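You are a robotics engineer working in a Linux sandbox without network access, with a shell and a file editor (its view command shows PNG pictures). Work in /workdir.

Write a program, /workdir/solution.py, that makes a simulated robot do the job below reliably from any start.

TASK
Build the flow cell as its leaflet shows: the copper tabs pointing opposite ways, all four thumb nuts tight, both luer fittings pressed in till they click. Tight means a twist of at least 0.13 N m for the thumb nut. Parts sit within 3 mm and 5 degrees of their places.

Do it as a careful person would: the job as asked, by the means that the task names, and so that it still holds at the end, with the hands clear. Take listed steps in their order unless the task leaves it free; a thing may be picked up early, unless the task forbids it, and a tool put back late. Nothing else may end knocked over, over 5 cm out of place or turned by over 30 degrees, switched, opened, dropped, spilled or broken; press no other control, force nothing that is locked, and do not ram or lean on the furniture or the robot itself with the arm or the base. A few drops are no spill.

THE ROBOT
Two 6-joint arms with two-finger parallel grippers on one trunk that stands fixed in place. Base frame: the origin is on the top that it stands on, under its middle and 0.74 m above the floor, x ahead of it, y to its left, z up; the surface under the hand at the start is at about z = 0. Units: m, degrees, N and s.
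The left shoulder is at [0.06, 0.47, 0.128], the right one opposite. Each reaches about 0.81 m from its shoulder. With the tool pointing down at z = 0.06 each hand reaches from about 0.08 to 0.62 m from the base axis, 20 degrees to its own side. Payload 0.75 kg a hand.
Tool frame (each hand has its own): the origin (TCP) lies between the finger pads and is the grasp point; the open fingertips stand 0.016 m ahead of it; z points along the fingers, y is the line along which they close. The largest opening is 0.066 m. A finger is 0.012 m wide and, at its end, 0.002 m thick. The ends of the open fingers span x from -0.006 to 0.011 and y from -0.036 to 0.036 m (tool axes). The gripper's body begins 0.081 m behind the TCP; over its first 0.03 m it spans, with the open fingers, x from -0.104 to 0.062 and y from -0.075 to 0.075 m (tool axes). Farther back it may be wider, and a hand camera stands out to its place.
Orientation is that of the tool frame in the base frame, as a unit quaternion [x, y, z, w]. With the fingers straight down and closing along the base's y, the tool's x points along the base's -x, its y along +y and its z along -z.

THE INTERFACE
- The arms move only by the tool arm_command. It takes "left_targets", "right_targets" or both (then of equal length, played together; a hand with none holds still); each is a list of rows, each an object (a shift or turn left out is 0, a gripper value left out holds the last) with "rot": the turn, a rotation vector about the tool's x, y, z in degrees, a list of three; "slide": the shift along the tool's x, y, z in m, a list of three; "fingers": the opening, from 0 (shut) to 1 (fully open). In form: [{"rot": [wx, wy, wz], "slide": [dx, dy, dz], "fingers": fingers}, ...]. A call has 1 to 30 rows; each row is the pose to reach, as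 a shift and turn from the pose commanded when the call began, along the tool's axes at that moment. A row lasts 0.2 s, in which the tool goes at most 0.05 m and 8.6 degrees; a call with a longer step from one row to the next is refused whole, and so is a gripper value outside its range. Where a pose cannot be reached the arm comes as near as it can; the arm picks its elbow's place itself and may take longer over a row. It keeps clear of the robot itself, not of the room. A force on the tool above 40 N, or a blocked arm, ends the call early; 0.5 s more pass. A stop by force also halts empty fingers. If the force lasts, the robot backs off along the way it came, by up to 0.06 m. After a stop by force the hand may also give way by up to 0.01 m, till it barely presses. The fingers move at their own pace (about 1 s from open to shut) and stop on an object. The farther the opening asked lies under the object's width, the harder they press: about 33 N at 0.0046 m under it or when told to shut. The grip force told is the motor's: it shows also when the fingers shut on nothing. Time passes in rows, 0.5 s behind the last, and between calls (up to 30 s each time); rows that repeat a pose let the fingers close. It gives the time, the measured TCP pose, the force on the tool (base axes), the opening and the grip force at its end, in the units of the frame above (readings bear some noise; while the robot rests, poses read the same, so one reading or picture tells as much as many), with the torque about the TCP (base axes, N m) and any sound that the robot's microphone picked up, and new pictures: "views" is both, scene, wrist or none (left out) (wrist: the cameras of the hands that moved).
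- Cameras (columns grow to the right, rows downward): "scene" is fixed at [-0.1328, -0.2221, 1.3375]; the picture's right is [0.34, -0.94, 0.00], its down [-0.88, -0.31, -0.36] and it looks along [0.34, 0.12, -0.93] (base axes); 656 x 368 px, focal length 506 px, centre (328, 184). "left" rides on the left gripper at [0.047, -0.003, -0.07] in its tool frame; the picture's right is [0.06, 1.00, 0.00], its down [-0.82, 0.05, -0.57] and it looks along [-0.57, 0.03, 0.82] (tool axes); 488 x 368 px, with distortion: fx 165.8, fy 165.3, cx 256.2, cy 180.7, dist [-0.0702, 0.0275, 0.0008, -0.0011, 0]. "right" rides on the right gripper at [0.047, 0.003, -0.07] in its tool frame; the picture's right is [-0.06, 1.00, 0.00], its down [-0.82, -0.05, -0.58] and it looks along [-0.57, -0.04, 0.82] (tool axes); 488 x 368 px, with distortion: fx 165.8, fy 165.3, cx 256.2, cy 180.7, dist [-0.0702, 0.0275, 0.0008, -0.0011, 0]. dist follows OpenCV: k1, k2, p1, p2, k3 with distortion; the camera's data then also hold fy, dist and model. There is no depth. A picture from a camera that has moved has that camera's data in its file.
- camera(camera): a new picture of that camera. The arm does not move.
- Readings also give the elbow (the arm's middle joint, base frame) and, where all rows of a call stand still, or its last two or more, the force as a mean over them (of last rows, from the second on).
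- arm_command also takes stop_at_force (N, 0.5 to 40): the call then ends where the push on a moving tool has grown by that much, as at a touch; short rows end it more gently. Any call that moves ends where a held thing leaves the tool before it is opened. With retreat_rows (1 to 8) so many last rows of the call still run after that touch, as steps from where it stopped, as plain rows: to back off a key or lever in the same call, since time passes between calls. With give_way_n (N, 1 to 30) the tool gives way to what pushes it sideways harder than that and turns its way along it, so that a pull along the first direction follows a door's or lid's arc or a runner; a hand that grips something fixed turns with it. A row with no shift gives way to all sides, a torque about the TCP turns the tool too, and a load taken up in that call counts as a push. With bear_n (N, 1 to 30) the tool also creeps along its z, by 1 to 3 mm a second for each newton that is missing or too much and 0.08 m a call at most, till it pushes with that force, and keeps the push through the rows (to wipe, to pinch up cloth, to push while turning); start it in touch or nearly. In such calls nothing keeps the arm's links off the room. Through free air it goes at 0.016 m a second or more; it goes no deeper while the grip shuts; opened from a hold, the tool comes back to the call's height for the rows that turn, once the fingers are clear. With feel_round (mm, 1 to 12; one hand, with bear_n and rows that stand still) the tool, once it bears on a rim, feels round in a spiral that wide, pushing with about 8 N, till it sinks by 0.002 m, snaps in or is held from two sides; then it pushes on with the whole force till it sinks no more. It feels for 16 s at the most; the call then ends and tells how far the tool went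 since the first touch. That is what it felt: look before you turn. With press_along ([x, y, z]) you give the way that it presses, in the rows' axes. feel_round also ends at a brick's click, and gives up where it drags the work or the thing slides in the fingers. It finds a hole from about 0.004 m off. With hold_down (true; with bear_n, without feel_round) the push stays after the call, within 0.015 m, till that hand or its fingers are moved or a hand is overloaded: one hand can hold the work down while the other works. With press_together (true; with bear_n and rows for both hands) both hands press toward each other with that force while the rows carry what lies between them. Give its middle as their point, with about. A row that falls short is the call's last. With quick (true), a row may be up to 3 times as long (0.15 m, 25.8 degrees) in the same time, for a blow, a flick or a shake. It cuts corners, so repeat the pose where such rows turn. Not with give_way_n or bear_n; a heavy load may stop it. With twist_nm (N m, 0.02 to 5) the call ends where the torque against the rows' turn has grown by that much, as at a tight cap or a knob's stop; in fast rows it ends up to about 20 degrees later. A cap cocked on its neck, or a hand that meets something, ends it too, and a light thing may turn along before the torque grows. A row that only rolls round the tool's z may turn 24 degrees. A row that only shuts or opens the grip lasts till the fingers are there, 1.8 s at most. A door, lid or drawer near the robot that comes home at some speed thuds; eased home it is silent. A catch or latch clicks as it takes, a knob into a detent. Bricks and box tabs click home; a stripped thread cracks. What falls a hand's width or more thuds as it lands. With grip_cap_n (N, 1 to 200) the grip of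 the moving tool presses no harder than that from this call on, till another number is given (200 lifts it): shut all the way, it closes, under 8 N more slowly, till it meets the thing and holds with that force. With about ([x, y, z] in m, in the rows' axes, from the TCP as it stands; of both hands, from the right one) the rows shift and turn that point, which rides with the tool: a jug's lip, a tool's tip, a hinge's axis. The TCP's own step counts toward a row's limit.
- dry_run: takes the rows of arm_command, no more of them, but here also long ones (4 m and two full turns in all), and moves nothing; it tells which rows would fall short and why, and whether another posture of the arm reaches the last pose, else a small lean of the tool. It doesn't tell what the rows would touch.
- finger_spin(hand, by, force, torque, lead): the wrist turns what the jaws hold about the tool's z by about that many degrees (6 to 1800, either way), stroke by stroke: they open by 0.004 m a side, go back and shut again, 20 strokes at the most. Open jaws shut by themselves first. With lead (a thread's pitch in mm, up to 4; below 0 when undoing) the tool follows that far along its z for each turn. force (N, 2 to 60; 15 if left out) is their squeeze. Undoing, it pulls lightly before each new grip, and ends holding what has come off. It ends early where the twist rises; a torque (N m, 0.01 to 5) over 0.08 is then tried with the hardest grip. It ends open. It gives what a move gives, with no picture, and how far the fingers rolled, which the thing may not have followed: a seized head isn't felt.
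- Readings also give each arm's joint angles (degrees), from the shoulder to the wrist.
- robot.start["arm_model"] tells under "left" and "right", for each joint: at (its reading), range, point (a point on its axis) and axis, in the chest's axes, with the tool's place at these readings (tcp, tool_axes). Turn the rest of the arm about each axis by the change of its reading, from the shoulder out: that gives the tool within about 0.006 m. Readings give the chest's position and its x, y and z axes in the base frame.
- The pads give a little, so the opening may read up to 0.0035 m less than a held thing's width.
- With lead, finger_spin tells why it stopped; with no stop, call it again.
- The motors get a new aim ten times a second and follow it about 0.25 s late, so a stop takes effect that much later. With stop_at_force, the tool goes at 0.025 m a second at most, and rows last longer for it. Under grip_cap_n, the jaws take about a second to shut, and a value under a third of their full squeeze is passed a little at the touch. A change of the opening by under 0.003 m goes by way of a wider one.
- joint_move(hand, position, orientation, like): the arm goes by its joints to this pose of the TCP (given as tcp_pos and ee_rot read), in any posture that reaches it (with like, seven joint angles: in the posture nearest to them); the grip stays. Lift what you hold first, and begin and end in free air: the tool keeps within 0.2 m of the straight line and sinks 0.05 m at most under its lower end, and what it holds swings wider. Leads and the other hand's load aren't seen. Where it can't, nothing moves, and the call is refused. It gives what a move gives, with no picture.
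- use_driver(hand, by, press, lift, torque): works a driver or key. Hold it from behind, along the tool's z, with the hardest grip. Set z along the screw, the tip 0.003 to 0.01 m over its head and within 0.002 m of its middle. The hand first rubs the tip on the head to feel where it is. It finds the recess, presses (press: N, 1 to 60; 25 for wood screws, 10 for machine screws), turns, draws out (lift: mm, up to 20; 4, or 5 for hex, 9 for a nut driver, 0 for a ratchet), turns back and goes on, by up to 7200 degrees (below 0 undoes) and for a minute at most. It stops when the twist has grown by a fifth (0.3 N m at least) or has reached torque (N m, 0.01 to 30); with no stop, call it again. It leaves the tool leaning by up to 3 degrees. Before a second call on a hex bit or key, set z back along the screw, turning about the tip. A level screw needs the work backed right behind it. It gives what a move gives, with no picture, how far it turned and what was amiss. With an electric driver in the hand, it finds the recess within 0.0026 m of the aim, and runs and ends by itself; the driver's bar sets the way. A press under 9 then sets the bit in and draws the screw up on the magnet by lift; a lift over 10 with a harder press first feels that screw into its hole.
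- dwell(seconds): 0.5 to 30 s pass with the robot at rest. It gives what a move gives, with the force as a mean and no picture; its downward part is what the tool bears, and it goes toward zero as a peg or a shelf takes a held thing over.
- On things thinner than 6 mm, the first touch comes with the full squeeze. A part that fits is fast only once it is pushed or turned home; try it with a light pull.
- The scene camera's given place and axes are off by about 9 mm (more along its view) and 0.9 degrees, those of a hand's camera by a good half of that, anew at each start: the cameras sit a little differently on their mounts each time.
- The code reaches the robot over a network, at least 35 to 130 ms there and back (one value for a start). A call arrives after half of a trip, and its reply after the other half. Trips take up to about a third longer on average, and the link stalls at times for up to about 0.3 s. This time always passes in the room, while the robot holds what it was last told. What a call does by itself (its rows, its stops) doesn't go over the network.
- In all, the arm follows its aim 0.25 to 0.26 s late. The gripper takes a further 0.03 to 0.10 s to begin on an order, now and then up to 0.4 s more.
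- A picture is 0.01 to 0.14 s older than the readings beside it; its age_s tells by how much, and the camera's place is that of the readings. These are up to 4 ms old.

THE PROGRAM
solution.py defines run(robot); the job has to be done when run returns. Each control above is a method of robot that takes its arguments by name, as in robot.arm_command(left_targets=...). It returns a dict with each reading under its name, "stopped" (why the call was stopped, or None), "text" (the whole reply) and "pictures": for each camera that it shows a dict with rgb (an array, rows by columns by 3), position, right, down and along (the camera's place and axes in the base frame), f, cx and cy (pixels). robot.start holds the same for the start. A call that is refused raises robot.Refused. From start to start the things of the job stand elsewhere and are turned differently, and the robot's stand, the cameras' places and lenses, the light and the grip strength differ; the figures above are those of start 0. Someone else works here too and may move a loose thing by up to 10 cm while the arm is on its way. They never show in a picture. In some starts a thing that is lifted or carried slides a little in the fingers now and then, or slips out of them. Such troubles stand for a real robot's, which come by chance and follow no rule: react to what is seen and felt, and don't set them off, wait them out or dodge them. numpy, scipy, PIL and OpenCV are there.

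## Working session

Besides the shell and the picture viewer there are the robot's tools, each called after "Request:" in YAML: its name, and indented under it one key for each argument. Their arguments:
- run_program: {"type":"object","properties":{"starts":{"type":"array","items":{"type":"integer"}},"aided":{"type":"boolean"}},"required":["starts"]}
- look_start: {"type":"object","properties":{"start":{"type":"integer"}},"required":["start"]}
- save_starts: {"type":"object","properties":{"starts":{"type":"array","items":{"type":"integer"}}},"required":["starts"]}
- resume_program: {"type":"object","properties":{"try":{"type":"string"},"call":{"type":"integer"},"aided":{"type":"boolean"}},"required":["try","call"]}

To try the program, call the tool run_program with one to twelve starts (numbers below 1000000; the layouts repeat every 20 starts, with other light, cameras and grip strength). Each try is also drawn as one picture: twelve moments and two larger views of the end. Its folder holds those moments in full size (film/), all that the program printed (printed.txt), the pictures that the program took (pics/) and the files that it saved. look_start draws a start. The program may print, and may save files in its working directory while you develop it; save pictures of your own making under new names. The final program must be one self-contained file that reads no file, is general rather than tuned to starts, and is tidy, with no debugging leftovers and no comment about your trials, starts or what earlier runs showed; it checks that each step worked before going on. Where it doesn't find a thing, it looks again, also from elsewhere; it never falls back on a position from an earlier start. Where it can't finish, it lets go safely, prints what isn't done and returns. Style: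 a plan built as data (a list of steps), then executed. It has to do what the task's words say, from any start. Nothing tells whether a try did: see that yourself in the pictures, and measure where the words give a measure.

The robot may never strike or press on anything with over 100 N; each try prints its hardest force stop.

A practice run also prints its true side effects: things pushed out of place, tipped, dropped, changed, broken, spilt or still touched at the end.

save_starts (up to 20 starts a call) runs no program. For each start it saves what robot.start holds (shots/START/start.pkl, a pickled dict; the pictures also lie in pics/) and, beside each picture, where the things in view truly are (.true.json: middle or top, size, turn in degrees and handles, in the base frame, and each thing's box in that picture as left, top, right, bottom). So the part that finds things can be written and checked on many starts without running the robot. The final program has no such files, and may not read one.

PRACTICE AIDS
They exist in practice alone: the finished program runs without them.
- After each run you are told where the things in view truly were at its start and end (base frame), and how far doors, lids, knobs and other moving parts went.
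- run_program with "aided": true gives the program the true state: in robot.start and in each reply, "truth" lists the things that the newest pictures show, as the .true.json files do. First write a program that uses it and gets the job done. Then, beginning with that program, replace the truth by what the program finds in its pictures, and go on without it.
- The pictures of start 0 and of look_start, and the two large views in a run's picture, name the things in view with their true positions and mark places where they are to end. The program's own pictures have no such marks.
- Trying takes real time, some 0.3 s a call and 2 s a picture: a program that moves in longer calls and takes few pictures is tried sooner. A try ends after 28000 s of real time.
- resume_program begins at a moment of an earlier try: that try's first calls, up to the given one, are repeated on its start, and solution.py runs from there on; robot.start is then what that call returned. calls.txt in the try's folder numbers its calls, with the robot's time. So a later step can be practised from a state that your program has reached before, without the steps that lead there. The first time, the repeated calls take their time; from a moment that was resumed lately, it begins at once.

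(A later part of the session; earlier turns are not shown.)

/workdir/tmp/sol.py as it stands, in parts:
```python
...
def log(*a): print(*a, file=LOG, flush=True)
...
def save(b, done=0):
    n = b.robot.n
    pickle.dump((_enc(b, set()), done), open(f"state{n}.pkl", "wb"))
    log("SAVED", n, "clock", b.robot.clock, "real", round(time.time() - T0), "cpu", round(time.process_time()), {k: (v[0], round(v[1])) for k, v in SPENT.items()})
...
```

Request:
run_program:
  starts: [1021,1023,1025,1027,1031,1033,1034,1035,1036,1037,1038,1039]
  aided: false

```text
start 1021: the program ran to its end; ended at 1825 s after 1007 calls; force stops 0; side effects: none; picture: runs/042_start1021/film.png
truly, at the start (base frame, m): cell base middle [0.239, -0.125, 0.041], turned -89.0 degrees; copper collector middle [0.234, 0.219, 0.016], turned 70.0 degrees; graphite electrode middle [0.26, -0.275, 0.018], turned -90.0 degrees; gasket middle [0.273, 0.062, 0.016], turned -110.0 degrees; flow frame middle [0.188, 0.092, 0.019], turned -110.0 degrees; membrane plate middle [0.26, -0.4, 0.016], turned -90.0 degrees; flow frame middle [0.35, -0.275, 0.019], turned -90.0 degrees; gasket middle [0.4, 0.149, 0.016], turned -110.0 degrees; graphite electrode middle [0.357, 0.031, 0.018], turned -110.0 degrees; copper collector middle [0.35, -0.41, 0.016], turned -90.0 degrees; end plate middle [0.315, 0.18, 0.02], turned -110.0 degrees; carbon felt block middle [0.44, -0.275, 0.019], turned -90.0 degrees; thumb nut middle [0.395, -0.177, 0.008], turned 164.0 degrees; thumb nut middle [0.465, -0.164, 0.008], turned 155.0 degrees; thumb nut middle [0.319, -0.175, 0.008], turned 44.0 degrees; thumb nut middle [0.365, -0.112, 0.008], turned 125.0 degrees
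truly, at the end (base frame, m): cell base middle [0.237, -0.128, 0.041], turned -88.0 degrees; copper collector middle [0.236, -0.119, 0.025], turned 92.0 degrees; graphite electrode middle [0.237, -0.128, 0.055], turned 93.0 degrees; gasket middle [0.237, -0.128, 0.032], turned -88.0 degrees; flow frame middle [0.237, -0.127, 0.046], turned -87.0 degrees; flow frame middle [0.238, -0.127, 0.037], turned -88.0 degrees; gasket middle [0.238, -0.128, 0.051], turned -87.0 degrees; graphite electrode middle [0.237, -0.128, 0.028], turned -87.0 degrees; copper collector middle [0.238, -0.138, 0.058], turned -87.0 degrees; end plate middle [0.237, -0.128, 0.064], turned -87.0 degrees; thumb nut middle [0.215, -0.093, 0.077], turned -162.0 degrees; thumb nut middle [0.218, -0.165, 0.077], turned -148.0 degrees; thumb nut middle [0.257, -0.091, 0.077], turned -41.0 degrees; thumb nut middle [0.26, -0.163, 0.077], turned 126.0 degrees; luer fitting middle [0.236, -0.115, 0.076], turned 121.0 degrees; luer fitting middle [0.237, -0.141, 0.076], turned -74.0 degrees
stack frame: the frame slipped out of the fingers
The flow cell is built.

start 1023: the program ran to its end; ended at 2172 s after 1296 calls; force stops 0; side effects: none; picture: runs/042_start1023/film.png
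truly, at the start (base frame, m): cell base middle [0.282, -0.035, 0.041], turned -17.0 degrees; copper collector middle [0.127, 0.272, 0.016], turned 99.0 degrees; graphite electrode middle [0.168, -0.246, 0.018], turned -71.0 degrees; gasket middle [0.238, 0.154, 0.016], turned -81.0 degrees; flow frame middle [0.149, 0.139, 0.019], turned -81.0 degrees; membrane plate middle [0.209, -0.364, 0.016], turned -71.0 degrees; flow frame middle [0.253, -0.216, 0.019], turned -71.0 degrees; gasket middle [0.306, 0.292, 0.016], turned -81.0 degrees; graphite electrode middle [0.327, 0.169, 0.018], turned -81.0 degrees; copper collector middle [0.297, -0.344, 0.016], turned -71.0 degrees; end plate middle [0.218, 0.277, 0.02], turned -81.0 degrees; carbon felt block middle [0.338, -0.187, 0.019], turned -71.0 degrees; thumb nut middle [0.161, -0.073, 0.008], turned 107.0 degrees; thumb nut middle [0.421, -0.056, 0.008], turned -69.0 degrees; thumb nut middle [0.497, -0.016, 0.008], turned -64.0 degrees; thumb nut middle [0.464, -0.107, 0.008], turned -91.0 degrees
truly, at the end (base frame, m): cell base middle [0.28, -0.038, 0.041], turned -16.0 degrees; copper collector middle [0.291, -0.04, 0.058], turned -15.0 degrees; graphite electrode middle [0.28, -0.038, 0.055], turned 164.0 degrees; gasket middle [0.28, -0.038, 0.051], turned -16.0 degrees; flow frame middle [0.28, -0.039, 0.046], turned -16.0 degrees; membrane plate middle [0.281, -0.039, 0.042], turned -16.0 degrees; flow frame middle [0.28, -0.038, 0.037], turned 165.0 degrees; gasket middle [0.281, -0.038, 0.032], turned -15.0 degrees; graphite electrode middle [0.281, -0.038, 0.028], turned -16.0 degrees; copper collector middle [0.271, -0.035, 0.025], turned 165.0 degrees; end plate middle [0.28, -0.038,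 0.064], turned -15.0 degrees; thumb nut middle [0.321, -0.027, 0.077], turned -175.0 degrees; thumb nut middle [0.309, -0.068, 0.077], turned -18.0 degrees; thumb nut middle [0.251, -0.008, 0.077], turned 0.0 degrees; thumb nut middle [0.24, -0.049, 0.077], turned 17.0 degrees; luer fitting middle [0.268, -0.034, 0.076], turned 80.0 degrees
stack graphite: the graphite slipped out of the fingers
press_in luer: the luer lay the wrong way round
The flow cell is built.

start 1025: the program ran to its end; ended at 1671 s after 950 calls; force stops 0; side effects: none; picture: runs/042_start1025/film.png
truly, at the start (base frame, m): cell base middle [0.279, -0.025, 0.041], turned -17.0 degrees; copper collector middle [0.12, 0.242, 0.016], turned 117.0 degrees; graphite electrode middle [0.159, -0.212, 0.018], turned -92.0 degrees; gasket middle [0.261, 0.162, 0.016], turned -63.0 degrees; flow frame middle [0.181, 0.122, 0.019], turned -63.0 degrees; membrane plate middle [0.154, -0.337, 0.016], turned -92.0 degrees; flow frame middle [0.249, -0.216, 0.019], turned -92.0 degrees; gasket middle [0.285, 0.314, 0.016], turned -63.0 degrees; graphite electrode middle [0.342, 0.203, 0.018], turned -63.0 degrees; copper collector middle [0.244, -0.35, 0.016], turned -92.0 degrees; end plate middle [0.205, 0.274, 0.02], turned -63.0 degrees; carbon felt block middle [0.339, -0.219, 0.019], turned -92.0 degrees; thumb nut middle [0.142, -0.108, 0.008], turned -154.0 degrees; thumb nut middle [0.461, -0.032, 0.008], turned -124.0 degrees; thumb nut middle [0.419, -0.178, 0.008], turned 156.0 degrees; thumb nut middle [0.482, 0.248, 0.008], turned -40.0 degrees
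truly, at the end (base frame, m): cell base middle [0.279, -0.026, 0.041], turned -17.0 degrees; copper collector middle [0.288, -0.029, 0.058], turned -17.0 degrees; graphite electrode middle [0.279, -0.025, 0.028], turned 163.0 degrees; gasket middle [0.278, -0.026, 0.051], turned -17.0 degrees; flow frame middle [0.279, -0.026, 0.046], turned -17.0 degrees; membrane plate middle [0.279, -0.026, 0.042], turned 163.0 degrees; flow frame middle [0.279, -0.026, 0.037], turned 163.0 degrees; gasket middle [0.278, -0.026, 0.032], turned -17.0 degrees; graphite electrode middle [0.279, -0.027, 0.055], turned -17.0 degrees; copper collector middle [0.27, -0.024, 0.025], turned 163.0 degrees; end plate middle [0.279, -0.026, 0.064], turned -17.0 degrees; thumb nut middle [0.238, -0.036, 0.077], turned 179.0 degrees; thumb nut middle [0.307, -0.056, 0.077], turned -46.0 degrees; thumb nut middle [0.319, -0.016, 0.077], turned -95.0 degrees; thumb nut middle [0.25, 0.005, 0.077], turned -37.0 degrees; luer fitting middle [0.267, -0.022, 0.076], turned -115.0 degrees
The flow cell is built.

start 1027: the program ran to its end; ended at 2053 s after 1163 calls; force stops 0; side effects: none; picture: runs/042_start1027/film.png
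truly, at the start (base frame, m): cell base middle [0.134, -0.111, 0.041], turned -73.0 degrees; copper collector middle [0.244, 0.178, 0.016], turned 94.0 degrees; graphite electrode middle [0.21, -0.319, 0.018], turned -73.0 degrees; gasket middle [0.342, 0.049, 0.016], turned -86.0 degrees; flow frame middle [0.252, 0.043, 0.019], turned -86.0 degrees; membrane plate middle [0.247, -0.439, 0.016], turned -73.0 degrees; flow frame middle [0.296, -0.293, 0.019], turned -73.0 degrees; gasket middle [0.424, 0.179, 0.016], turned -86.0 degrees; graphite electrode middle [0.432, 0.055, 0.018], turned -86.0 degrees; copper collector middle [0.336, -0.422, 0.016], turned -73.0 degrees; end plate middle [0.334, 0.174, 0.02], turned -86.0 degrees; carbon felt block middle [0.382, -0.266, 0.019], turned -73.0 degrees; thumb nut middle [0.402, -0.109, 0.008], turned 9.0 degrees; thumb nut middle [0.513, -0.419, 0.008], turned -60.0 degrees; thumb nut middle [0.348, -0.17, 0.008], turned 140.0 degrees; thumb nut middle [0.377, -0.068, 0.008], turned -80.0 degrees
truly, at the end (base frame, m): cell base middle [0.133, -0.115, 0.041], turned -73.0 degrees; copper collector middle [0.13, -0.105, 0.025], turned 107.0 degrees; graphite electrode middle [0.133, -0.115, 0.028], turned 107.0 degrees; gasket middle [0.133, -0.115, 0.032], turned -74.0 degrees; flow frame middle [0.134, -0.115, 0.046], turned 107.0 degrees; membrane plate middle [0.133, -0.114, 0.041], turned -73.0 degrees; flow frame middle [0.134, -0.115, 0.036], turned -73.0 degrees; gasket middle [0.133, -0.115, 0.051], turned -73.0 degrees; graphite electrode middle [0.133, -0.115, 0.054], turned -73.0 degrees; copper collector middle [0.136, -0.125, 0.058], turned -73.0 degrees; end plate middle [0.132, -0.116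, 0.064], turned -73.0 degrees; thumb nut middle [0.163, -0.143, 0.077], turned -28.0 degrees; thumb nut middle [0.123, -0.155, 0.077], turned -114.0 degrees; thumb nut middle [0.102, -0.086, 0.077], turned -29.0 degrees; thumb nut middle [0.143, -0.074, 0.077], turned 144.0 degrees; cover nut middle [0.315, 0.468, 0.119], turned -90.0 degrees
stack copper: the copper slipped out of the fingers
The flow cell is built.

start 1031: the program ran to its end; ended at 2107 s after 1210 calls; force stops 0; side effects: none; picture: runs/042_start1031/film.png
truly, at the start (base frame, m): cell base middle [0.265, -0.016, 0.041], turned -11.0 degrees; copper collector middle [0.242, 0.304, 0.016], turned 88.0 degrees; graphite electrode middle [0.279, -0.218, 0.018], turned -89.0 degrees; gasket middle [0.326, 0.165, 0.016], turned -92.0 degrees; flow frame middle [0.236, 0.169, 0.019], turned -92.0 degrees; membrane plate middle [0.282, -0.343, 0.016], turned -89.0 degrees; flow frame middle [0.369, -0.216, 0.019], turned -89.0 degrees; gasket middle [0.421, 0.287, 0.016], turned -92.0 degrees; graphite electrode middle [0.416, 0.162, 0.018], turned -92.0 degrees; copper collector middle [0.372, -0.351, 0.016], turned -89.0 degrees; end plate middle [0.331, 0.29, 0.02], turned -92.0 degrees; carbon felt block middle [0.459, -0.215, 0.019], turned -89.0 degrees; thumb nut middle [0.177, -0.126, 0.008], turned 103.0 degrees; thumb nut middle [0.072, -0.141, 0.008], turned -16.0 degrees; thumb nut middle [0.534, 0.244, 0.008], turned -43.0 degrees; luer fitting middle [0.121, -0.27, 0.015], turned 96.0 degrees
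truly, at the end (base frame, m): cell base middle [0.264, -0.018, 0.041], turned -10.0 degrees; copper collector middle [0.255, -0.016, 0.058], turned 170.0 degrees; graphite electrode middle [0.265, -0.018, 0.028], turned 170.0 degrees; gasket middle [0.265, -0.018, 0.032], turned -10.0 degrees; flow frame middle [0.264, -0.018, 0.036], turned -10.0 degrees; membrane plate middle [0.264, -0.018, 0.041], turned 170.0 degrees; flow frame middle [0.264, -0.018, 0.046], turned 170.0 degrees; gasket middle [0.264, -0.018, 0.051], turned -10.0 degrees; graphite electrode middle [0.264, -0.018, 0.054], turned -10.0 degrees; copper collector middle [0.274, -0.019, 0.025], turned -10.0 degrees; end plate middle [0.264, -0.018, 0.064], turned -10.0 degrees; thumb nut middle [0.296, -0.045, 0.077], turned -72.0 degrees; thumb nut middle [0.303, -0.003, 0.077], turned -61.0 degrees; thumb nut middle [0.225, -0.032, 0.077], turned -95.0 degrees; thumb nut middle [0.232, 0.009, 0.077], turned 118.0 degrees; luer fitting middle [0.277, -0.02, 0.076], turned -127.0 degrees
press_in luer: no click was heard from the luer
press_in luer: no click was heard from the luer
press_in luer: no click was heard from the luer
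press_in luer: no click was heard from the luer
The flow cell is built.

start 1033: the program ran to its end; ended at 1906 s after 1092 calls; force stops 0; side effects: none; picture: runs/042_start1033/film.png
truly, at the start (base frame, m): cell base middle [0.306, -0.028, 0.041], turned -86.0 degrees; copper collector middle [0.254, 0.25, 0.016], turned 100.0 degrees; graphite electrode middle [0.26, -0.175, 0.018], turned -90.0 degrees; gasket middle [0.367, 0.133, 0.016], turned -80.0 degrees; flow frame middle [0.278, 0.117, 0.019], turned -80.0 degrees; membrane plate middle [0.26, -0.3, 0.016], turned -90.0 degrees; flow frame middle [0.35, -0.175, 0.019], turned -90.0 degrees; gasket middle [0.433, 0.273, 0.016], turned -80.0 degrees; graphite electrode middle [0.455, 0.15, 0.018], turned -80.0 degrees; copper collector middle [0.35, -0.31, 0.016], turned -90.0 degrees; end plate middle [0.344, 0.256, 0.02], turned -80.0 degrees; carbon felt block middle [0.44, -0.175, 0.019], turned -90.0 degrees; thumb nut middle [0.39, -0.03, 0.008], turned 156.0 degrees; thumb nut middle [0.547, -0.321, 0.008], turned -136.0 degrees; thumb nut middle [0.14, -0.11, 0.008], turned -111.0 degrees; thumb nut middle [0.162, -0.036, 0.008], turned 44.0 degrees
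truly, at the end (base frame, m): cell base middle [0.306, -0.029, 0.041], turned -87.0 degrees; copper collector middle [0.306, -0.018, 0.025], turned 93.0 degrees; graphite electrode middle [0.306, -0.028, 0.028], turned -87.0 degrees; gasket middle [0.306, -0.029, 0.032], turned -87.0 degrees; flow frame middle [0.306, -0.029, 0.046], turned -87.0 degrees; membrane plate middle [0.305, -0.029, 0.041], turned -87.0 degrees; flow frame middle [0.306, -0.029, 0.036], turned -87.0 degrees; gasket middle [0.305, -0.029, 0.051], turned -87.0 degrees; graphite electrode middle [0.306, -0.029, 0.054], turned -87.0 degrees; copper collector middle [0.306, -0.039, 0.058], turned -87.0 degrees; end plate middle [0.306, -0.028, 0.064], turned -88.0 degrees; thumb nut middle [0.287, -0.066, 0.077], turned -72.0 degrees; thumb nut middle [0.325, 0.008, 0.076], turned 28.0 degrees; thumb nut middle [0.283, 0.006, 0.077], turned 72.0 degrees; thumb nut middle [0.329, -0.064, 0.077], turned -71.0 degrees; luer fitting middle [0.305, -0.015, 0.076], turned 165.0 degrees
The flow cell is built.

start 1034: the program ran to its end; ended at 1877 s after 1052 calls; force stops 0; side effects: none; picture: runs/042_start1034/film.png
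truly, at the start (base frame, m): cell base middle [0.138, -0.239, 0.041], turned 14.0 degrees; copper collector middle [0.26, 0.05, 0.016], turned 90.0 degrees; graphite electrode middle [0.26, -0.375, 0.018], turned -90.0 degrees; gasket middle [0.35, -0.085, 0.016], turned -90.0 degrees; flow frame middle [0.26, -0.085, 0.019], turned -90.0 degrees; membrane plate middle [0.26, -0.5, 0.016], turned -90.0 degrees; flow frame middle [0.35, -0.375, 0.019], turned -90.0 degrees; gasket middle [0.44, 0.04, 0.016], turned -90.0 degrees; graphite electrode middle [0.44, -0.085, 0.018], turned -90.0 degrees; copper collector middle [0.35, -0.51, 0.016], turned -90.0 degrees; end plate middle [0.35, 0.04, 0.02], turned -90.0 degrees; carbon felt block middle [0.44, -0.375, 0.019], turned -90.0 degrees; thumb nut middle [0.399, 0.125, 0.008], turned -54.0 degrees; thumb nut middle [0.551, -0.572, 0.008], turned -8.0 degrees; thumb nut middle [0.389, -0.268, 0.008], turned -72.0 degrees; thumb nut middle [0.312, -0.249, 0.008], turned -2.0 degrees
truly, at the end (base frame, m): cell base middle [0.137, -0.24, 0.041], turned 15.0 degrees; copper collector middle [0.128, -0.242, 0.025], turned -165.0 degrees; graphite electrode middle [0.137, -0.24, 0.055], turned 15.0 degrees; gasket middle [0.138, -0.24, 0.051], turned -165.0 degrees; flow frame middle [0.138, -0.24, 0.037], turned -165.0 degrees; membrane plate middle [0.138, -0.24, 0.041], turned 15.0 degrees; flow frame middle [0.138, -0.239, 0.046], turned -165.0 degrees; gasket middle [0.138, -0.24, 0.032], turned 15.0 degrees; graphite electrode middle [0.138, -0.239, 0.028], turned 15.0 degrees; copper collector middle [0.147, -0.238, 0.058], turned 15.0 degrees; end plate middle [0.138, -0.239, 0.064], turned 15.0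 degrees; carbon felt block middle [0.138, -0.239, 0.046], turned -165.0 degrees; thumb nut middle [0.177, -0.251, 0.077], turned -1.0 degrees; thumb nut middle [0.097, -0.229, 0.077], turned 49.0 degrees; thumb nut middle [0.108, -0.27, 0.077], turned 63.0 degrees; thumb nut middle [0.167, -0.211, 0.077], turned 26.0 degrees
The flow cell is built.

start 1035: the program ran to its end; ended at 1792 s after 1079 calls; force stops 0; side effects: none; picture: runs/042_start1035/film.png
truly, at the start (base frame, m): cell base middle [0.346, -0.131, 0.041], turned 140.0 degrees; copper collector middle [0.205, 0.198, 0.016], turned 90.0 degrees; graphite electrode middle [0.259, -0.3, 0.018], turned -92.0 degrees; gasket middle [0.296, 0.063, 0.016], turned -90.0 degrees; flow frame middle [0.206, 0.063, 0.019], turned -90.0 degrees; membrane plate middle [0.255, -0.425, 0.016], turned -92.0 degrees; flow frame middle [0.349, -0.303, 0.019], turned -92.0 degrees; gasket middle [0.385, 0.189, 0.016], turned -90.0 degrees; graphite electrode middle [0.386, 0.064, 0.018], turned -90.0 degrees; copper collector middle [0.345, -0.438, 0.016], turned -92.0 degrees; end plate middle [0.295, 0.188, 0.02], turned -90.0 degrees; carbon felt block middle [0.439, -0.306, 0.019], turned -92.0 degrees; thumb nut middle [0.47, -0.14, 0.008], turned -119.0 degrees; thumb nut middle [0.541, -0.406, 0.008], turned -128.0 degrees; thumb nut middle [0.323, -0.028, 0.008], turned -89.0 degrees; thumb nut middle [0.47, -0.039, 0.008], turned -142.0 degrees
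truly, at the end (base frame, m): cell base middle [0.345, -0.132, 0.041], turned 141.0 degrees; copper collector middle [0.352, -0.138, 0.025], turned -39.0 degrees; graphite electrode middle [0.345, -0.132, 0.028], turned 141.0 degrees; gasket middle [0.345, -0.133, 0.051], turned 141.0 degrees; flow frame middle [0.345, -0.133, 0.046], turned 141.0 degrees; membrane plate middle [0.345, -0.132, 0.041], turned 141.0 degrees; flow frame middle [0.345, -0.132, 0.037], turned 141.0 degrees; gasket middle [0.344, -0.132, 0.032], turned -39.0 degrees; graphite electrode middle [0.345, -0.132, 0.055], turned 141.0 degrees; copper collector middle [0.338, -0.126, 0.058], turned 141.0 degrees; end plate middle [0.345, -0.132, 0.064], turned -39.0 degrees; thumb nut middle [0.386, -0.139, 0.077], turned -177.0 degrees; thumb nut middle [0.304, -0.125, 0.077], turned -79.0 degrees; thumb nut middle [0.359, -0.171, 0.077], turned 33.0 degrees; thumb nut middle [0.33, -0.093, 0.077], turned -165.0 degrees; luer fitting middle [0.335, -0.124, 0.076], turned 37.0 degrees
tuck_in felt: the felt stood above its place
The flow cell is built.

start 1036: the program ran to its end; ended at 2171 s after 1218 calls; force stops 0; side effects: none; picture: runs/042_start1036/film.png
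truly, at the start (base frame, m): cell base middle [0.303, -0.04, 0.041], turned -85.0 degrees; copper collector middle [0.193, 0.259, 0.016], turned 83.0 degrees; graphite electrode middle [0.26, -0.175, 0.018], turned -90.0 degrees; gasket middle [0.268, 0.115, 0.016], turned -97.0 degrees; flow frame middle [0.178, 0.125, 0.019], turned -97.0 degrees; membrane plate middle [0.26, -0.3, 0.016], turned -90.0 degrees; flow frame middle [0.35, -0.175, 0.019], turned -90.0 degrees; gasket middle [0.371, 0.229, 0.016], turned -97.0 degrees; graphite electrode middle [0.357, 0.104, 0.018], turned -97.0 degrees; copper collector middle [0.35, -0.31, 0.016], turned -90.0 degrees; end plate middle [0.282, 0.239, 0.02], turned -97.0 degrees; carbon felt block middle [0.44, -0.175, 0.019], turned -90.0 degrees; thumb nut middle [0.143, -0.024, 0.008], turned -117.0 degrees; thumb nut middle [0.122, -0.224, 0.008], turned 73.0 degrees; thumb nut middle [0.211, -0.088, 0.008], turned -9.0 degrees; thumb nut middle [0.431, -0.044, 0.008], turned 74.0 degrees
truly, at the end (base frame, m): cell base middle [0.305, -0.044, 0.041], turned -89.0 degrees; copper collector middle [0.305, -0.035, 0.025], turned 91.0 degrees; graphite electrode middle [0.305, -0.044, 0.028], turned -89.0 degrees; gasket middle [0.305, -0.044, 0.032], turned -89.0 degrees; flow frame middle [0.305, -0.044, 0.046], turned -89.0 degrees; membrane plate middle [0.305, -0.044, 0.041], turned -89.0 degrees; flow frame middle [0.305, -0.044, 0.037], turned -89.0 degrees; gasket middle [0.306, -0.045, 0.051], turned -89.0 degrees; graphite electrode middle [0.306, -0.044, 0.054], turned -89.0 degrees; copper collector middle [0.306, -0.054, 0.058], turned -89.0 degrees; end plate middle [0.305, -0.044, 0.064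], turned -89.0 degrees; thumb nut middle [0.285, -0.081, 0.077], turned 128.0 degrees; thumb nut middle [0.327, -0.08, 0.077], turned -24.0 degrees; thumb nut middle [0.284, -0.009, 0.077], turned -136.0 degrees; thumb nut middle [0.326, -0.008, 0.077], turned -138.0 degrees; luer fitting middle [0.305, -0.031, 0.076], turned 65.0 degrees
stack copper: the copper slipped out of the fingers
inlay felt: the fingers didn't get hold of the felt
tuck_in felt: the fingers didn't get hold of the felt
run_down 2: the nut isn't down yet
The flow cell is built.

start 1037: the program ran to its end; ended at 2051 s after 1249 calls; force stops 0; side effects: none; picture: runs/042_start1037/film.png
truly, at the start (base frame, m): cell base middle [0.2, -0.224, 0.041], turned -159.0 degrees; copper collector middle [0.21, 0.116, 0.016], turned 80.0 degrees; graphite electrode middle [0.254, -0.418, 0.018], turned -85.0 degrees; gasket middle [0.275, -0.033, 0.016], turned -100.0 degrees; flow frame middle [0.186, -0.017, 0.019], turned -100.0 degrees; membrane plate middle [0.264, -0.543, 0.016], turned -85.0 degrees; flow frame middle [0.343, -0.411, 0.019], turned -85.0 degrees; gasket middle [0.385, 0.074, 0.016], turned -100.0 degrees; graphite electrode middle [0.363, -0.049, 0.018], turned -100.0 degrees; copper collector middle [0.355, -0.545, 0.016], turned -85.0 degrees; end plate middle [0.297, 0.09, 0.02], turned -100.0 degrees; carbon felt block middle [0.433, -0.403, 0.019], turned -85.0 degrees; thumb nut middle [0.363, -0.281, 0.008], turned -168.0 degrees; thumb nut middle [0.533, -0.499, 0.008], turned -176.0 degrees; thumb nut middle [0.455, -0.254, 0.008], turned 60.0 degrees; thumb nut middle [0.325, -0.183, 0.008], turned -84.0 degrees
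truly, at the end (base frame, m): cell base middle [0.199, -0.227, 0.041], turned -159.0 degrees; copper collector middle [0.19, -0.231, 0.025], turned -159.0 degrees; graphite electrode middle [0.199, -0.227, 0.028], turned -159.0 degrees; gasket middle [0.199, -0.227, 0.032], turned -159.0 degrees; flow frame middle [0.199, -0.226, 0.036], turned -159.0 degrees; flow frame middle [0.199, -0.227, 0.046], turned -159.0 degrees; gasket middle [0.199, -0.227, 0.051], turned -159.0 degrees; graphite electrode middle [0.199, -0.226, 0.054], turned -159.0 degrees; copper collector middle [0.209, -0.223, 0.058], turned 21.0 degrees; end plate middle [0.2, -0.226, 0.064], turned -159.0 degrees; thumb nut middle [0.173, -0.259, 0.077], turned 137.0 degrees; thumb nut middle [0.158, -0.22, 0.077], turned 176.0 degrees; thumb nut middle [0.24, -0.233, 0.077], turned -121.0 degrees; thumb nut middle [0.225, -0.194, 0.077], turned 158.0 degrees; luer fitting middle [0.187, -0.231, 0.076], turned -36.0 degrees; luer fitting middle [0.212, -0.222, 0.076], turned 129.0 degrees
put_on 2: the fingers didn't get hold of the nut
The flow cell is built.

start 1038: the program ran to its end; ended at 1659 s after 918 calls; force stops 0; side effects: none; picture: runs/042_start1038/film.png
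truly, at the start (base frame, m): cell base middle [0.273, -0.021, 0.041], turned -93.0 degrees; copper collector middle [0.267, 0.275, 0.016], turned 82.0 degrees; graphite electrode middle [0.267, -0.173, 0.018], turned -89.0 degrees; gasket middle [0.337, 0.129, 0.016], turned -98.0 degrees; flow frame middle [0.248, 0.142, 0.019], turned -98.0 degrees; membrane plate middle [0.269, -0.298, 0.016], turned -89.0 degrees; flow frame middle [0.357, -0.171, 0.019], turned -89.0 degrees; gasket middle [0.444, 0.24, 0.016], turned -98.0 degrees; graphite electrode middle [0.426, 0.116, 0.018], turned -98.0 degrees; copper collector middle [0.359, -0.306, 0.016], turned -89.0 degrees; end plate middle [0.355, 0.253, 0.02], turned -98.0 degrees; carbon felt block middle [0.447, -0.17, 0.019], turned -89.0 degrees; thumb nut middle [0.132, -0.049, 0.008], turned 71.0 degrees; thumb nut middle [0.476, -0.002, 0.008], turned 71.0 degrees; thumb nut middle [0.415, -0.048, 0.008], turned 74.0 degrees; thumb nut middle [0.183, -0.08, 0.008], turned 100.0 degrees
truly, at the end (base frame, m): cell base middle [0.272, -0.021, 0.041], turned -94.0 degrees; copper collector middle [0.272, -0.011, 0.058], turned 86.0 degrees; graphite electrode middle [0.271, -0.021, 0.055], turned 86.0 degrees; gasket middle [0.271, -0.021, 0.032], turned -94.0 degrees; flow frame middle [0.272, -0.021, 0.037], turned -94.0 degrees; membrane plate middle [0.271, -0.02, 0.041], turned -94.0 degrees; flow frame middle [0.271, -0.021, 0.046], turned -93.0 degrees; gasket middle [0.271, -0.021, 0.051], turned -93.0 degrees; graphite electrode middle [0.271, -0.021, 0.028], turned -94.0 degrees; copper collector middle [0.271, -0.031, 0.025], turned -94.0 degrees; end plate middle [0.272, -0.021, 0.064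], turned -94.0 degrees; thumb nut middle [0.253, 0.017, 0.077], turned -13.0 degrees; thumb nut middle [0.248, -0.055, 0.077], turned 105.0 degrees; thumb nut middle [0.295, 0.014, 0.077], turned 25.0 degrees; thumb nut middle [0.29, -0.058, 0.077], turned 136.0 degrees; luer fitting middle [0.271, -0.034, 0.076], turned 84.0 degrees
The flow cell is built.

start 1039: the program ran to its end; ended at 2195 s after 1286 calls; force stops 0; side effects: none; picture: runs/042_start1039/film.png
truly, at the start (base frame, m): cell base middle [0.289, -0.034, 0.041], turned -82.0 degrees; copper collector middle [0.225, 0.261, 0.016], turned 91.0 degrees; graphite electrode middle [0.187, -0.187, 0.018], turned -92.0 degrees; gasket middle [0.317, 0.127, 0.016], turned -89.0 degrees; flow frame middle [0.227, 0.126, 0.019], turned -89.0 degrees; membrane plate middle [0.183, -0.312, 0.016], turned -92.0 degrees; flow frame middle [0.277, -0.19, 0.019], turned -92.0 degrees; gasket middle [0.406, 0.254, 0.016], turned -89.0 degrees; graphite electrode middle [0.407, 0.129, 0.018], turned -89.0 degrees; copper collector middle [0.272, -0.325, 0.016], turned -92.0 degrees; end plate middle [0.316, 0.252, 0.02], turned -89.0 degrees; carbon felt block middle [0.367, -0.193, 0.019], turned -92.0 degrees; thumb nut middle [0.423, 0.013, 0.008], turned 72.0 degrees; thumb nut middle [0.165, 0.028, 0.008], turned -35.0 degrees; thumb nut middle [0.382, 0.003, 0.008], turned 81.0 degrees; thumb nut middle [0.394, -0.079, 0.008], turned 62.0 degrees
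truly, at the end (base frame, m): cell base middle [0.288, -0.034, 0.041], turned -81.0 degrees; copper collector middle [0.287, -0.025, 0.025], turned 99.0 degrees; graphite electrode middle [0.289, -0.034, 0.028], turned -81.0 degrees; gasket middle [0.288, -0.034, 0.032], turned -82.0 degrees; flow frame middle [0.288, -0.035, 0.046], turned -81.0 degrees; membrane plate middle [0.289, -0.035, 0.041], turned -81.0 degrees; flow frame middle [0.288, -0.034, 0.037], turned -81.0 degrees; gasket middle [0.289, -0.035, 0.051], turned -81.0 degrees; graphite electrode middle [0.289, -0.035, 0.054], turned -81.0 degrees; copper collector middle [0.29, -0.045, 0.058], turned -81.0 degrees; end plate middle [0.289, -0.035, 0.064], turned -81.0 degrees; thumb nut middle [0.304, 0.004, 0.077], turned -66.0 degrees; thumb nut middle [0.262, -0.002, 0.077], turned 81.0 degrees; thumb nut middle [0.273, -0.073, 0.077], turned -17.0 degrees; thumb nut middle [0.315, -0.067, 0.077], turned -44.0 degrees; luer fitting middle [0.291, -0.048, 0.076], turned 147.0 degrees
put_on 3: the nut slipped out of the fingers
The flow cell is built.
```

```bash
cd /workdir
ls runs/042_start1027 runs/042_start1027/film; ls runs/042_start1027/pics | tail -8; tail -30 runs/042_start1027/calls.txt | cut -c1-220; cat runs/042_start1027/printed.txt
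```

```text
runs/042_start1027:
calls.txt
film
film.png
pics
printed.txt
solution.py

runs/042_start1027/film:
00_0s.png
01_50s.png
02_135s.png
03_205s.png
04_386s.png
05_565s.png
06_724s.png
07_894s.png
08_1222s.png
09_1505s.png
10_1928s.png
11_2053s.png
974_right.json
974_right.png
990_right.json
990_right.png
992_right.json
992_right.png
994_right.json
994_right.png
1134 1996.2 s arm_command
1135 1996.3 s camera
1136 1999.3 s arm_command
1137 2002.2 s arm_command
1138 2005.0 s arm_command
1139 2007.1 s arm_command
1140 2008.1 s arm_command
1141 2010.2 s arm_command
1142 2010.3 s camera
1143 2015.2 s arm_command
1144 2018.0 s arm_command
1145 2018.2 s camera
1146 2023.2 s arm_command
1147 2027.8 s arm_command
1148 2029.3 s arm_command
1149 2029.4 s camera
1150 2031.0 s arm_command
1151 2031.2 s camera
1152 2034.3 s arm_command
1153 2037.2 s arm_command
1154 2037.3 s camera
1155 2040.3 s arm_command
1156 2040.5 s camera
1157 2044.5 s arm_command
1158 2044.6 s camera
1159 2046.2 s arm_command
1160 2046.3 s camera
1161 2047.9 s arm_command
1162 2049.5 s arm_command
1163 2053.4 s arm_command
stack copper: the copper slipped out of the fingers
The flow cell is built.
```

View /workdir/runs/042_start1027/film.png

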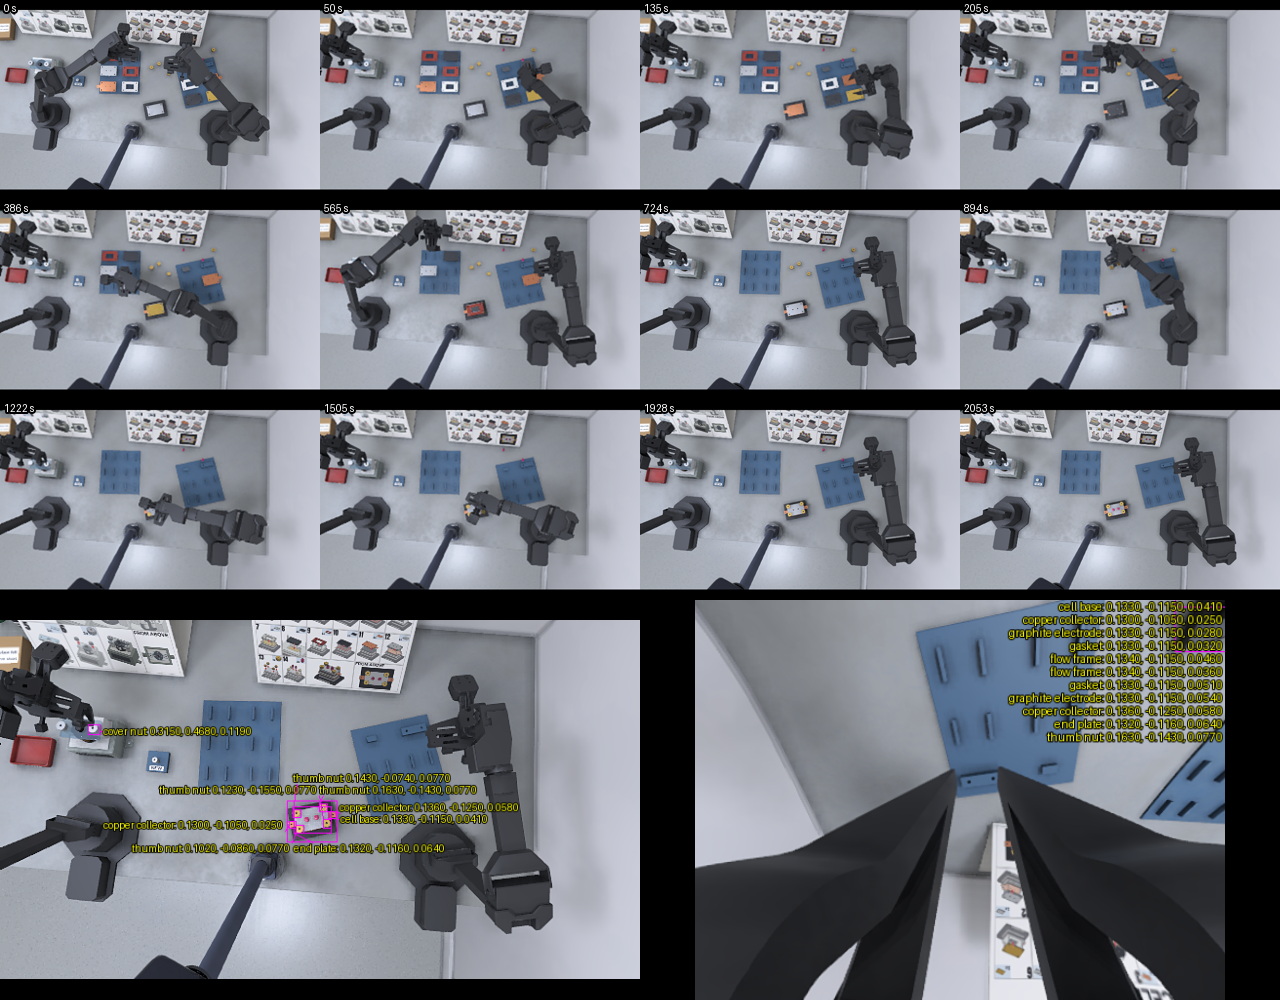

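```bash
cd /workdir; cat > dev/ends.py <<'EOF'
import sys, glob, os, re
from PIL import Image, ImageDraw
runs=sorted(glob.glob(f'runs/{sys.argv[1]}_start*'))
W,H=400,300
out=Image.new('RGB',(W*4,H*((len(runs)+3)//4)))
for i,r in enumerate(runs):
    ps=sorted(glob.glob(r+'/pics/*_left.png')+glob.glob(r+'/pics/*_right.png'),key=lambda p:int(os.path.basename(p).split('_')[0]))
    im=Image.open(ps[-1]).convert('RGB').crop((156,90,356,240)).resize((W,H),Image.LANCZOS)
    ImageDraw.Draw(im).text((4,4),r[-4:]+' '+os.path.basename(ps[-1]),fill=(255,255,0))
    out.paste(im,(W*(i%4),H*(i//4)))
out.save('tmp/ends.png')
EOF
python3 dev/ends.py 042; python3 -c "
from PIL import Image; print(Image.open('/workdir/runs/042_start1027/film/11_2053s.png').size)"
```

```text
(640, 400)
```

View /workdir/tmp/ends.png

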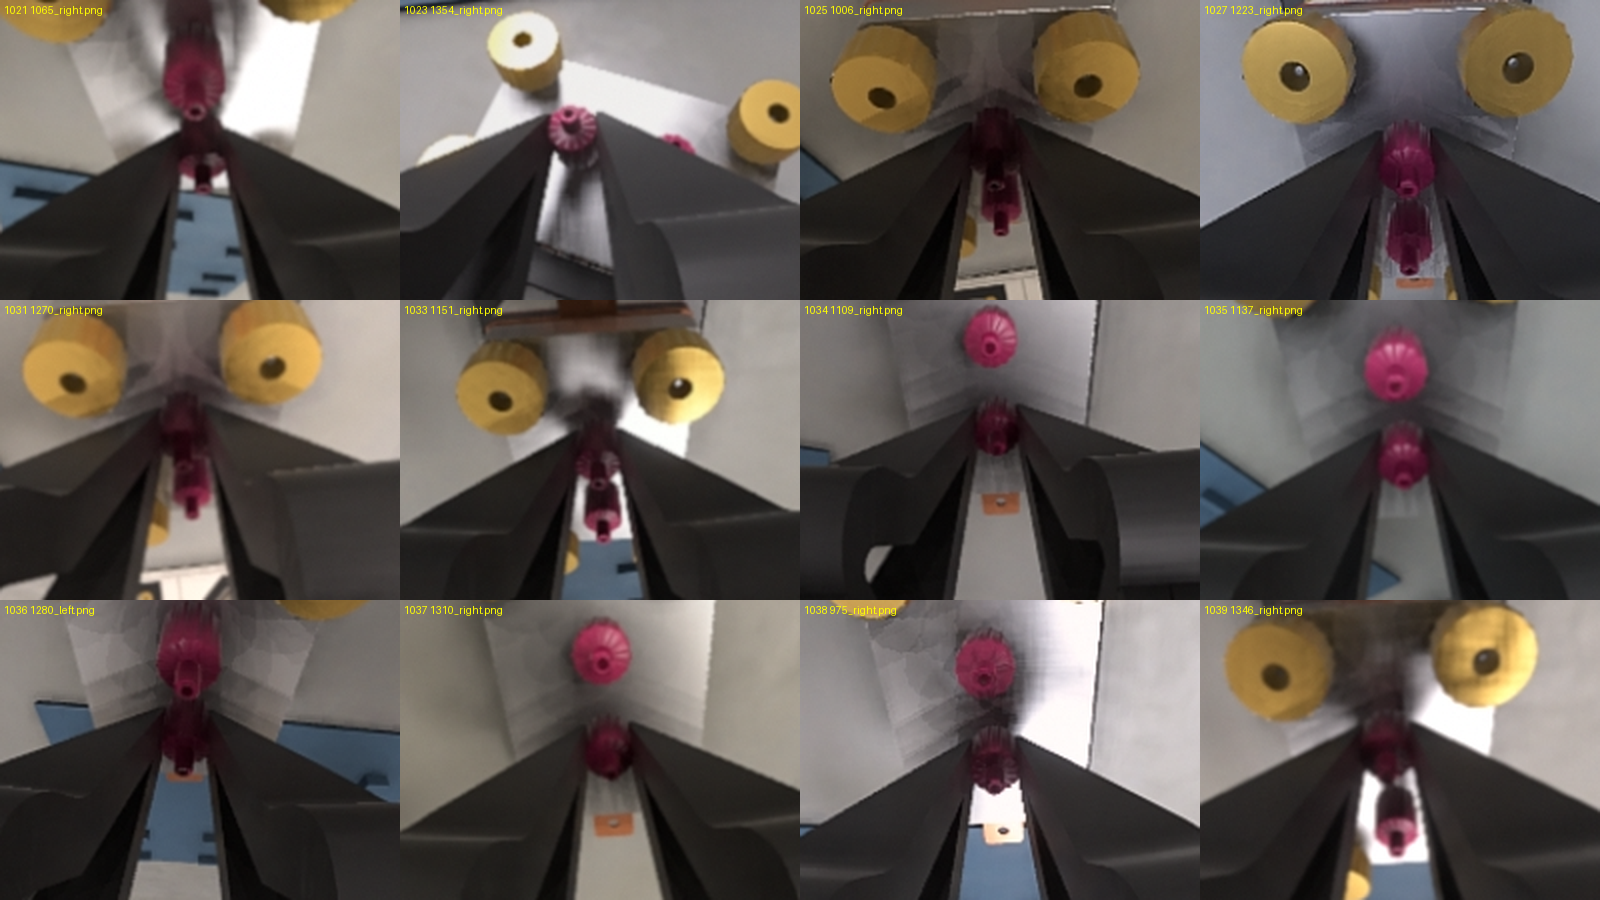

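```bash
cd /workdir; cat > dev/ends2.py <<'EOF'
import sys, glob, os, re, json
import numpy as np, cv2
from PIL import Image, ImageDraw
runs=sorted(glob.glob(f'runs/{sys.argv[1]}_start*'))
W,H=400,300
out=Image.new('RGB',(W*4,H*((len(runs)+3)//4)))
for i,r in enumerate(runs):
    p=sorted(glob.glob(r+'/film/*.png'))[-1]
    im=Image.open(p).convert('RGB'); a=np.asarray(im).astype(float)
    m=(a[...,0]>a[...,1]*1.5+10)&(a[...,2]>a[...,1]*1.15)&(a[...,0]>a[...,2]*1.2)
    y=(a[...,0]>a[...,2]*1.7)&(a[...,1]>a[...,2]*1.4)
    s=cv2.GaussianBlur(m.astype(np.float32),(0,0),6)*cv2.GaussianBlur(y.astype(np.float32),(0,0),10)
    s[:120]=0
    r0,c0=np.unravel_index(s.argmax(),s.shape)
    im=im.crop((c0-48,r0-36,c0+48,r0+36)).resize((W,H),Image.LANCZOS)
    ImageDraw.Draw(im).text((4,4),r[-4:],fill=(255,255,0))
    out.paste(im,(W*(i%4),H*(i//4)))
out.save('tmp/ends2.png')
EOF
python3 dev/ends2.py 042; ls runs/042_start1036/pics | grep png | sort -n | tr '\n' ' ' | cut -c1-1500
```

```text
000_left.png 000_right.png 000_scene.png 003_right.png 005_right.png 009_left.png 011_left.png 012_scene.png 013_right.png 016_right.png 018_scene.png 021_right.png 025_right.png 034_right.png 041_left.png 045_left.png 054_left.png 056_left.png 059_left.png 066_left.png 073_left.png 077_left.png 079_left.png 082_left.png 085_left.png 089_left.png 091_left.png 095_left.png 099_left.png 103_left.png 106_scene.png 109_right.png 112_right.png 118_right.png 120_right.png 122_right.png 126_right.png 128_right.png 133_right.png 135_scene.png 137_left.png 141_left.png 149_left.png 151_left.png 153_left.png 158_left.png 160_left.png 164_left.png 167_scene.png 169_right.png 171_right.png 178_right.png 180_right.png 182_right.png 188_right.png 190_right.png 194_right.png 198_right.png 200_scene.png 202_right.png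 204_right.png 211_right.png 213_right.png 215_right.png 220_right.png 222_right.png 226_right.png 227_right.png 228_right.png 230_right.png 242_right.png 245_left.png 247_left.png 255_left.png 257_left.png 259_left.png 261_left.png 265_left.png 267_left.png 271_left.png 273_scene.png 275_right.png 277_right.png 306_right.png 308_right.png 324_right.png 327_right.png 329_right.png 331_right.png 334_right.png 338_right.png 360_right.png 362_right.png 412_left.png 414_left.png 421_left.png 423_left.png 425_left.png 428_left.png 430_left.png 434_left.png 435_left.png 436_left.png 438_left.png 450_left.png 452_left.png 454_left.png 460_left.png 462_left.png 464_left.png 468_left.png 
```

View /workdir/tmp/ends2.png

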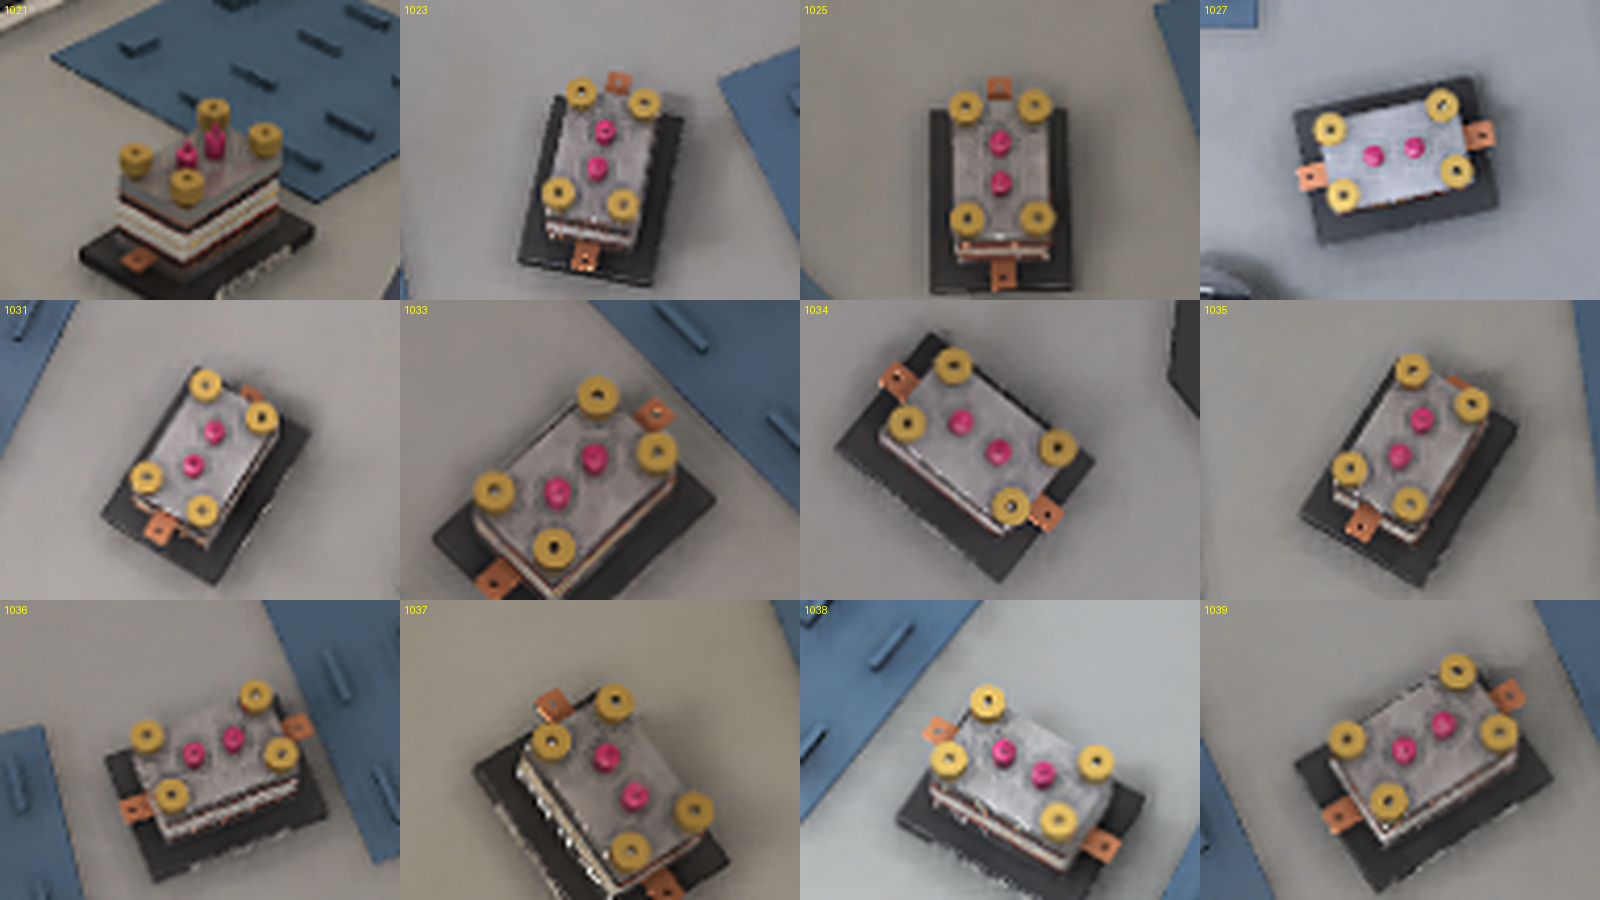

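```bash
cd /workdir; cat > dev/ends3.py <<'EOF'
import sys, glob, os, re, json
import numpy as np, cv2
from PIL import Image, ImageDraw
runs=sorted(glob.glob(f'runs/{sys.argv[1]}_start*'))
W,H=400,300
out=Image.new('RGB',(W*4,H*((len(runs)+3)//4)))
for i,r in enumerate(runs):
    ps=sorted(glob.glob(r+'/pics/*_left.png')+glob.glob(r+'/pics/*_right.png'),key=lambda p:int(os.path.basename(p).split('_')[0]))
    red=[]
    for p in ps[:220]:
        a=np.asarray(Image.open(p).convert('RGB')).astype(float)[60:260,170:340]+4
        lr,ly=np.log(a[...,0]/a[...,1]),np.log(a[...,1]/a[...,2])
        red.append(((lr>0.5)&(np.abs(np.degrees(np.arctan2(ly,lr))-9)<11)).mean())
    red=np.array(red); idx=np.where(red>0.13)[0]
    segs=np.split(idx,np.where(np.diff(idx)>14)[0]+1)
    print(r,[(os.path.basename(ps[s[0]]),os.path.basename(ps[s[-1]])) for s in segs])
    k=segs[-1][-1]+int(sys.argv[2])
    im=Image.open(ps[k]).convert('RGB').crop((116,50,396,260)).resize((W,H),Image.LANCZOS)
    ImageDraw.Draw(im).text((4,4),r[-4:]+' '+os.path.basename(ps[k]),fill=(255,255,0))
    out.paste(im,(W*(i%4),H*(i//4)))
out.save('tmp/ends3.png')
EOF
python3 dev/ends3.py 042 0
```

```text
runs/042_start1021 [('100_left.png', '118_left.png'), ('322_left.png', '340_left.png')]
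runs/042_start1023 [('111_left.png', '130_left.png'), ('282_left.png', '299_left.png')]
runs/042_start1025 [('092_left.png', '110_left.png'), ('275_left.png', '312_left.png')]
runs/042_start1027 [('122_right.png', '140_right.png'), ('300_left.png', '317_left.png')]
runs/042_start1031 [('115_left.png', '132_left.png'), ('285_left.png', '324_left.png')]
runs/042_start1033 [('091_left.png', '109_left.png'), ('269_left.png', '293_left.png')]
runs/042_start1034 [('098_right.png', '115_right.png'), ('272_right.png', '286_right.png')]
runs/042_start1035 [('094_left.png', '112_left.png'), ('330_right.png', '351_right.png')]
runs/042_start1036 [('141_left.png', '160_left.png'), ('414_left.png', '450_left.png')]
runs/042_start1037 [('099_right.png', '125_right.png'), ('276_right.png', '292_right.png')]
runs/042_start1038 [('093_left.png', '114_left.png'), ('269_left.png', '289_left.png')]
runs/042_start1039 [('114_left.png', '135_left.png'), ('312_left.png', '332_left.png')]
```

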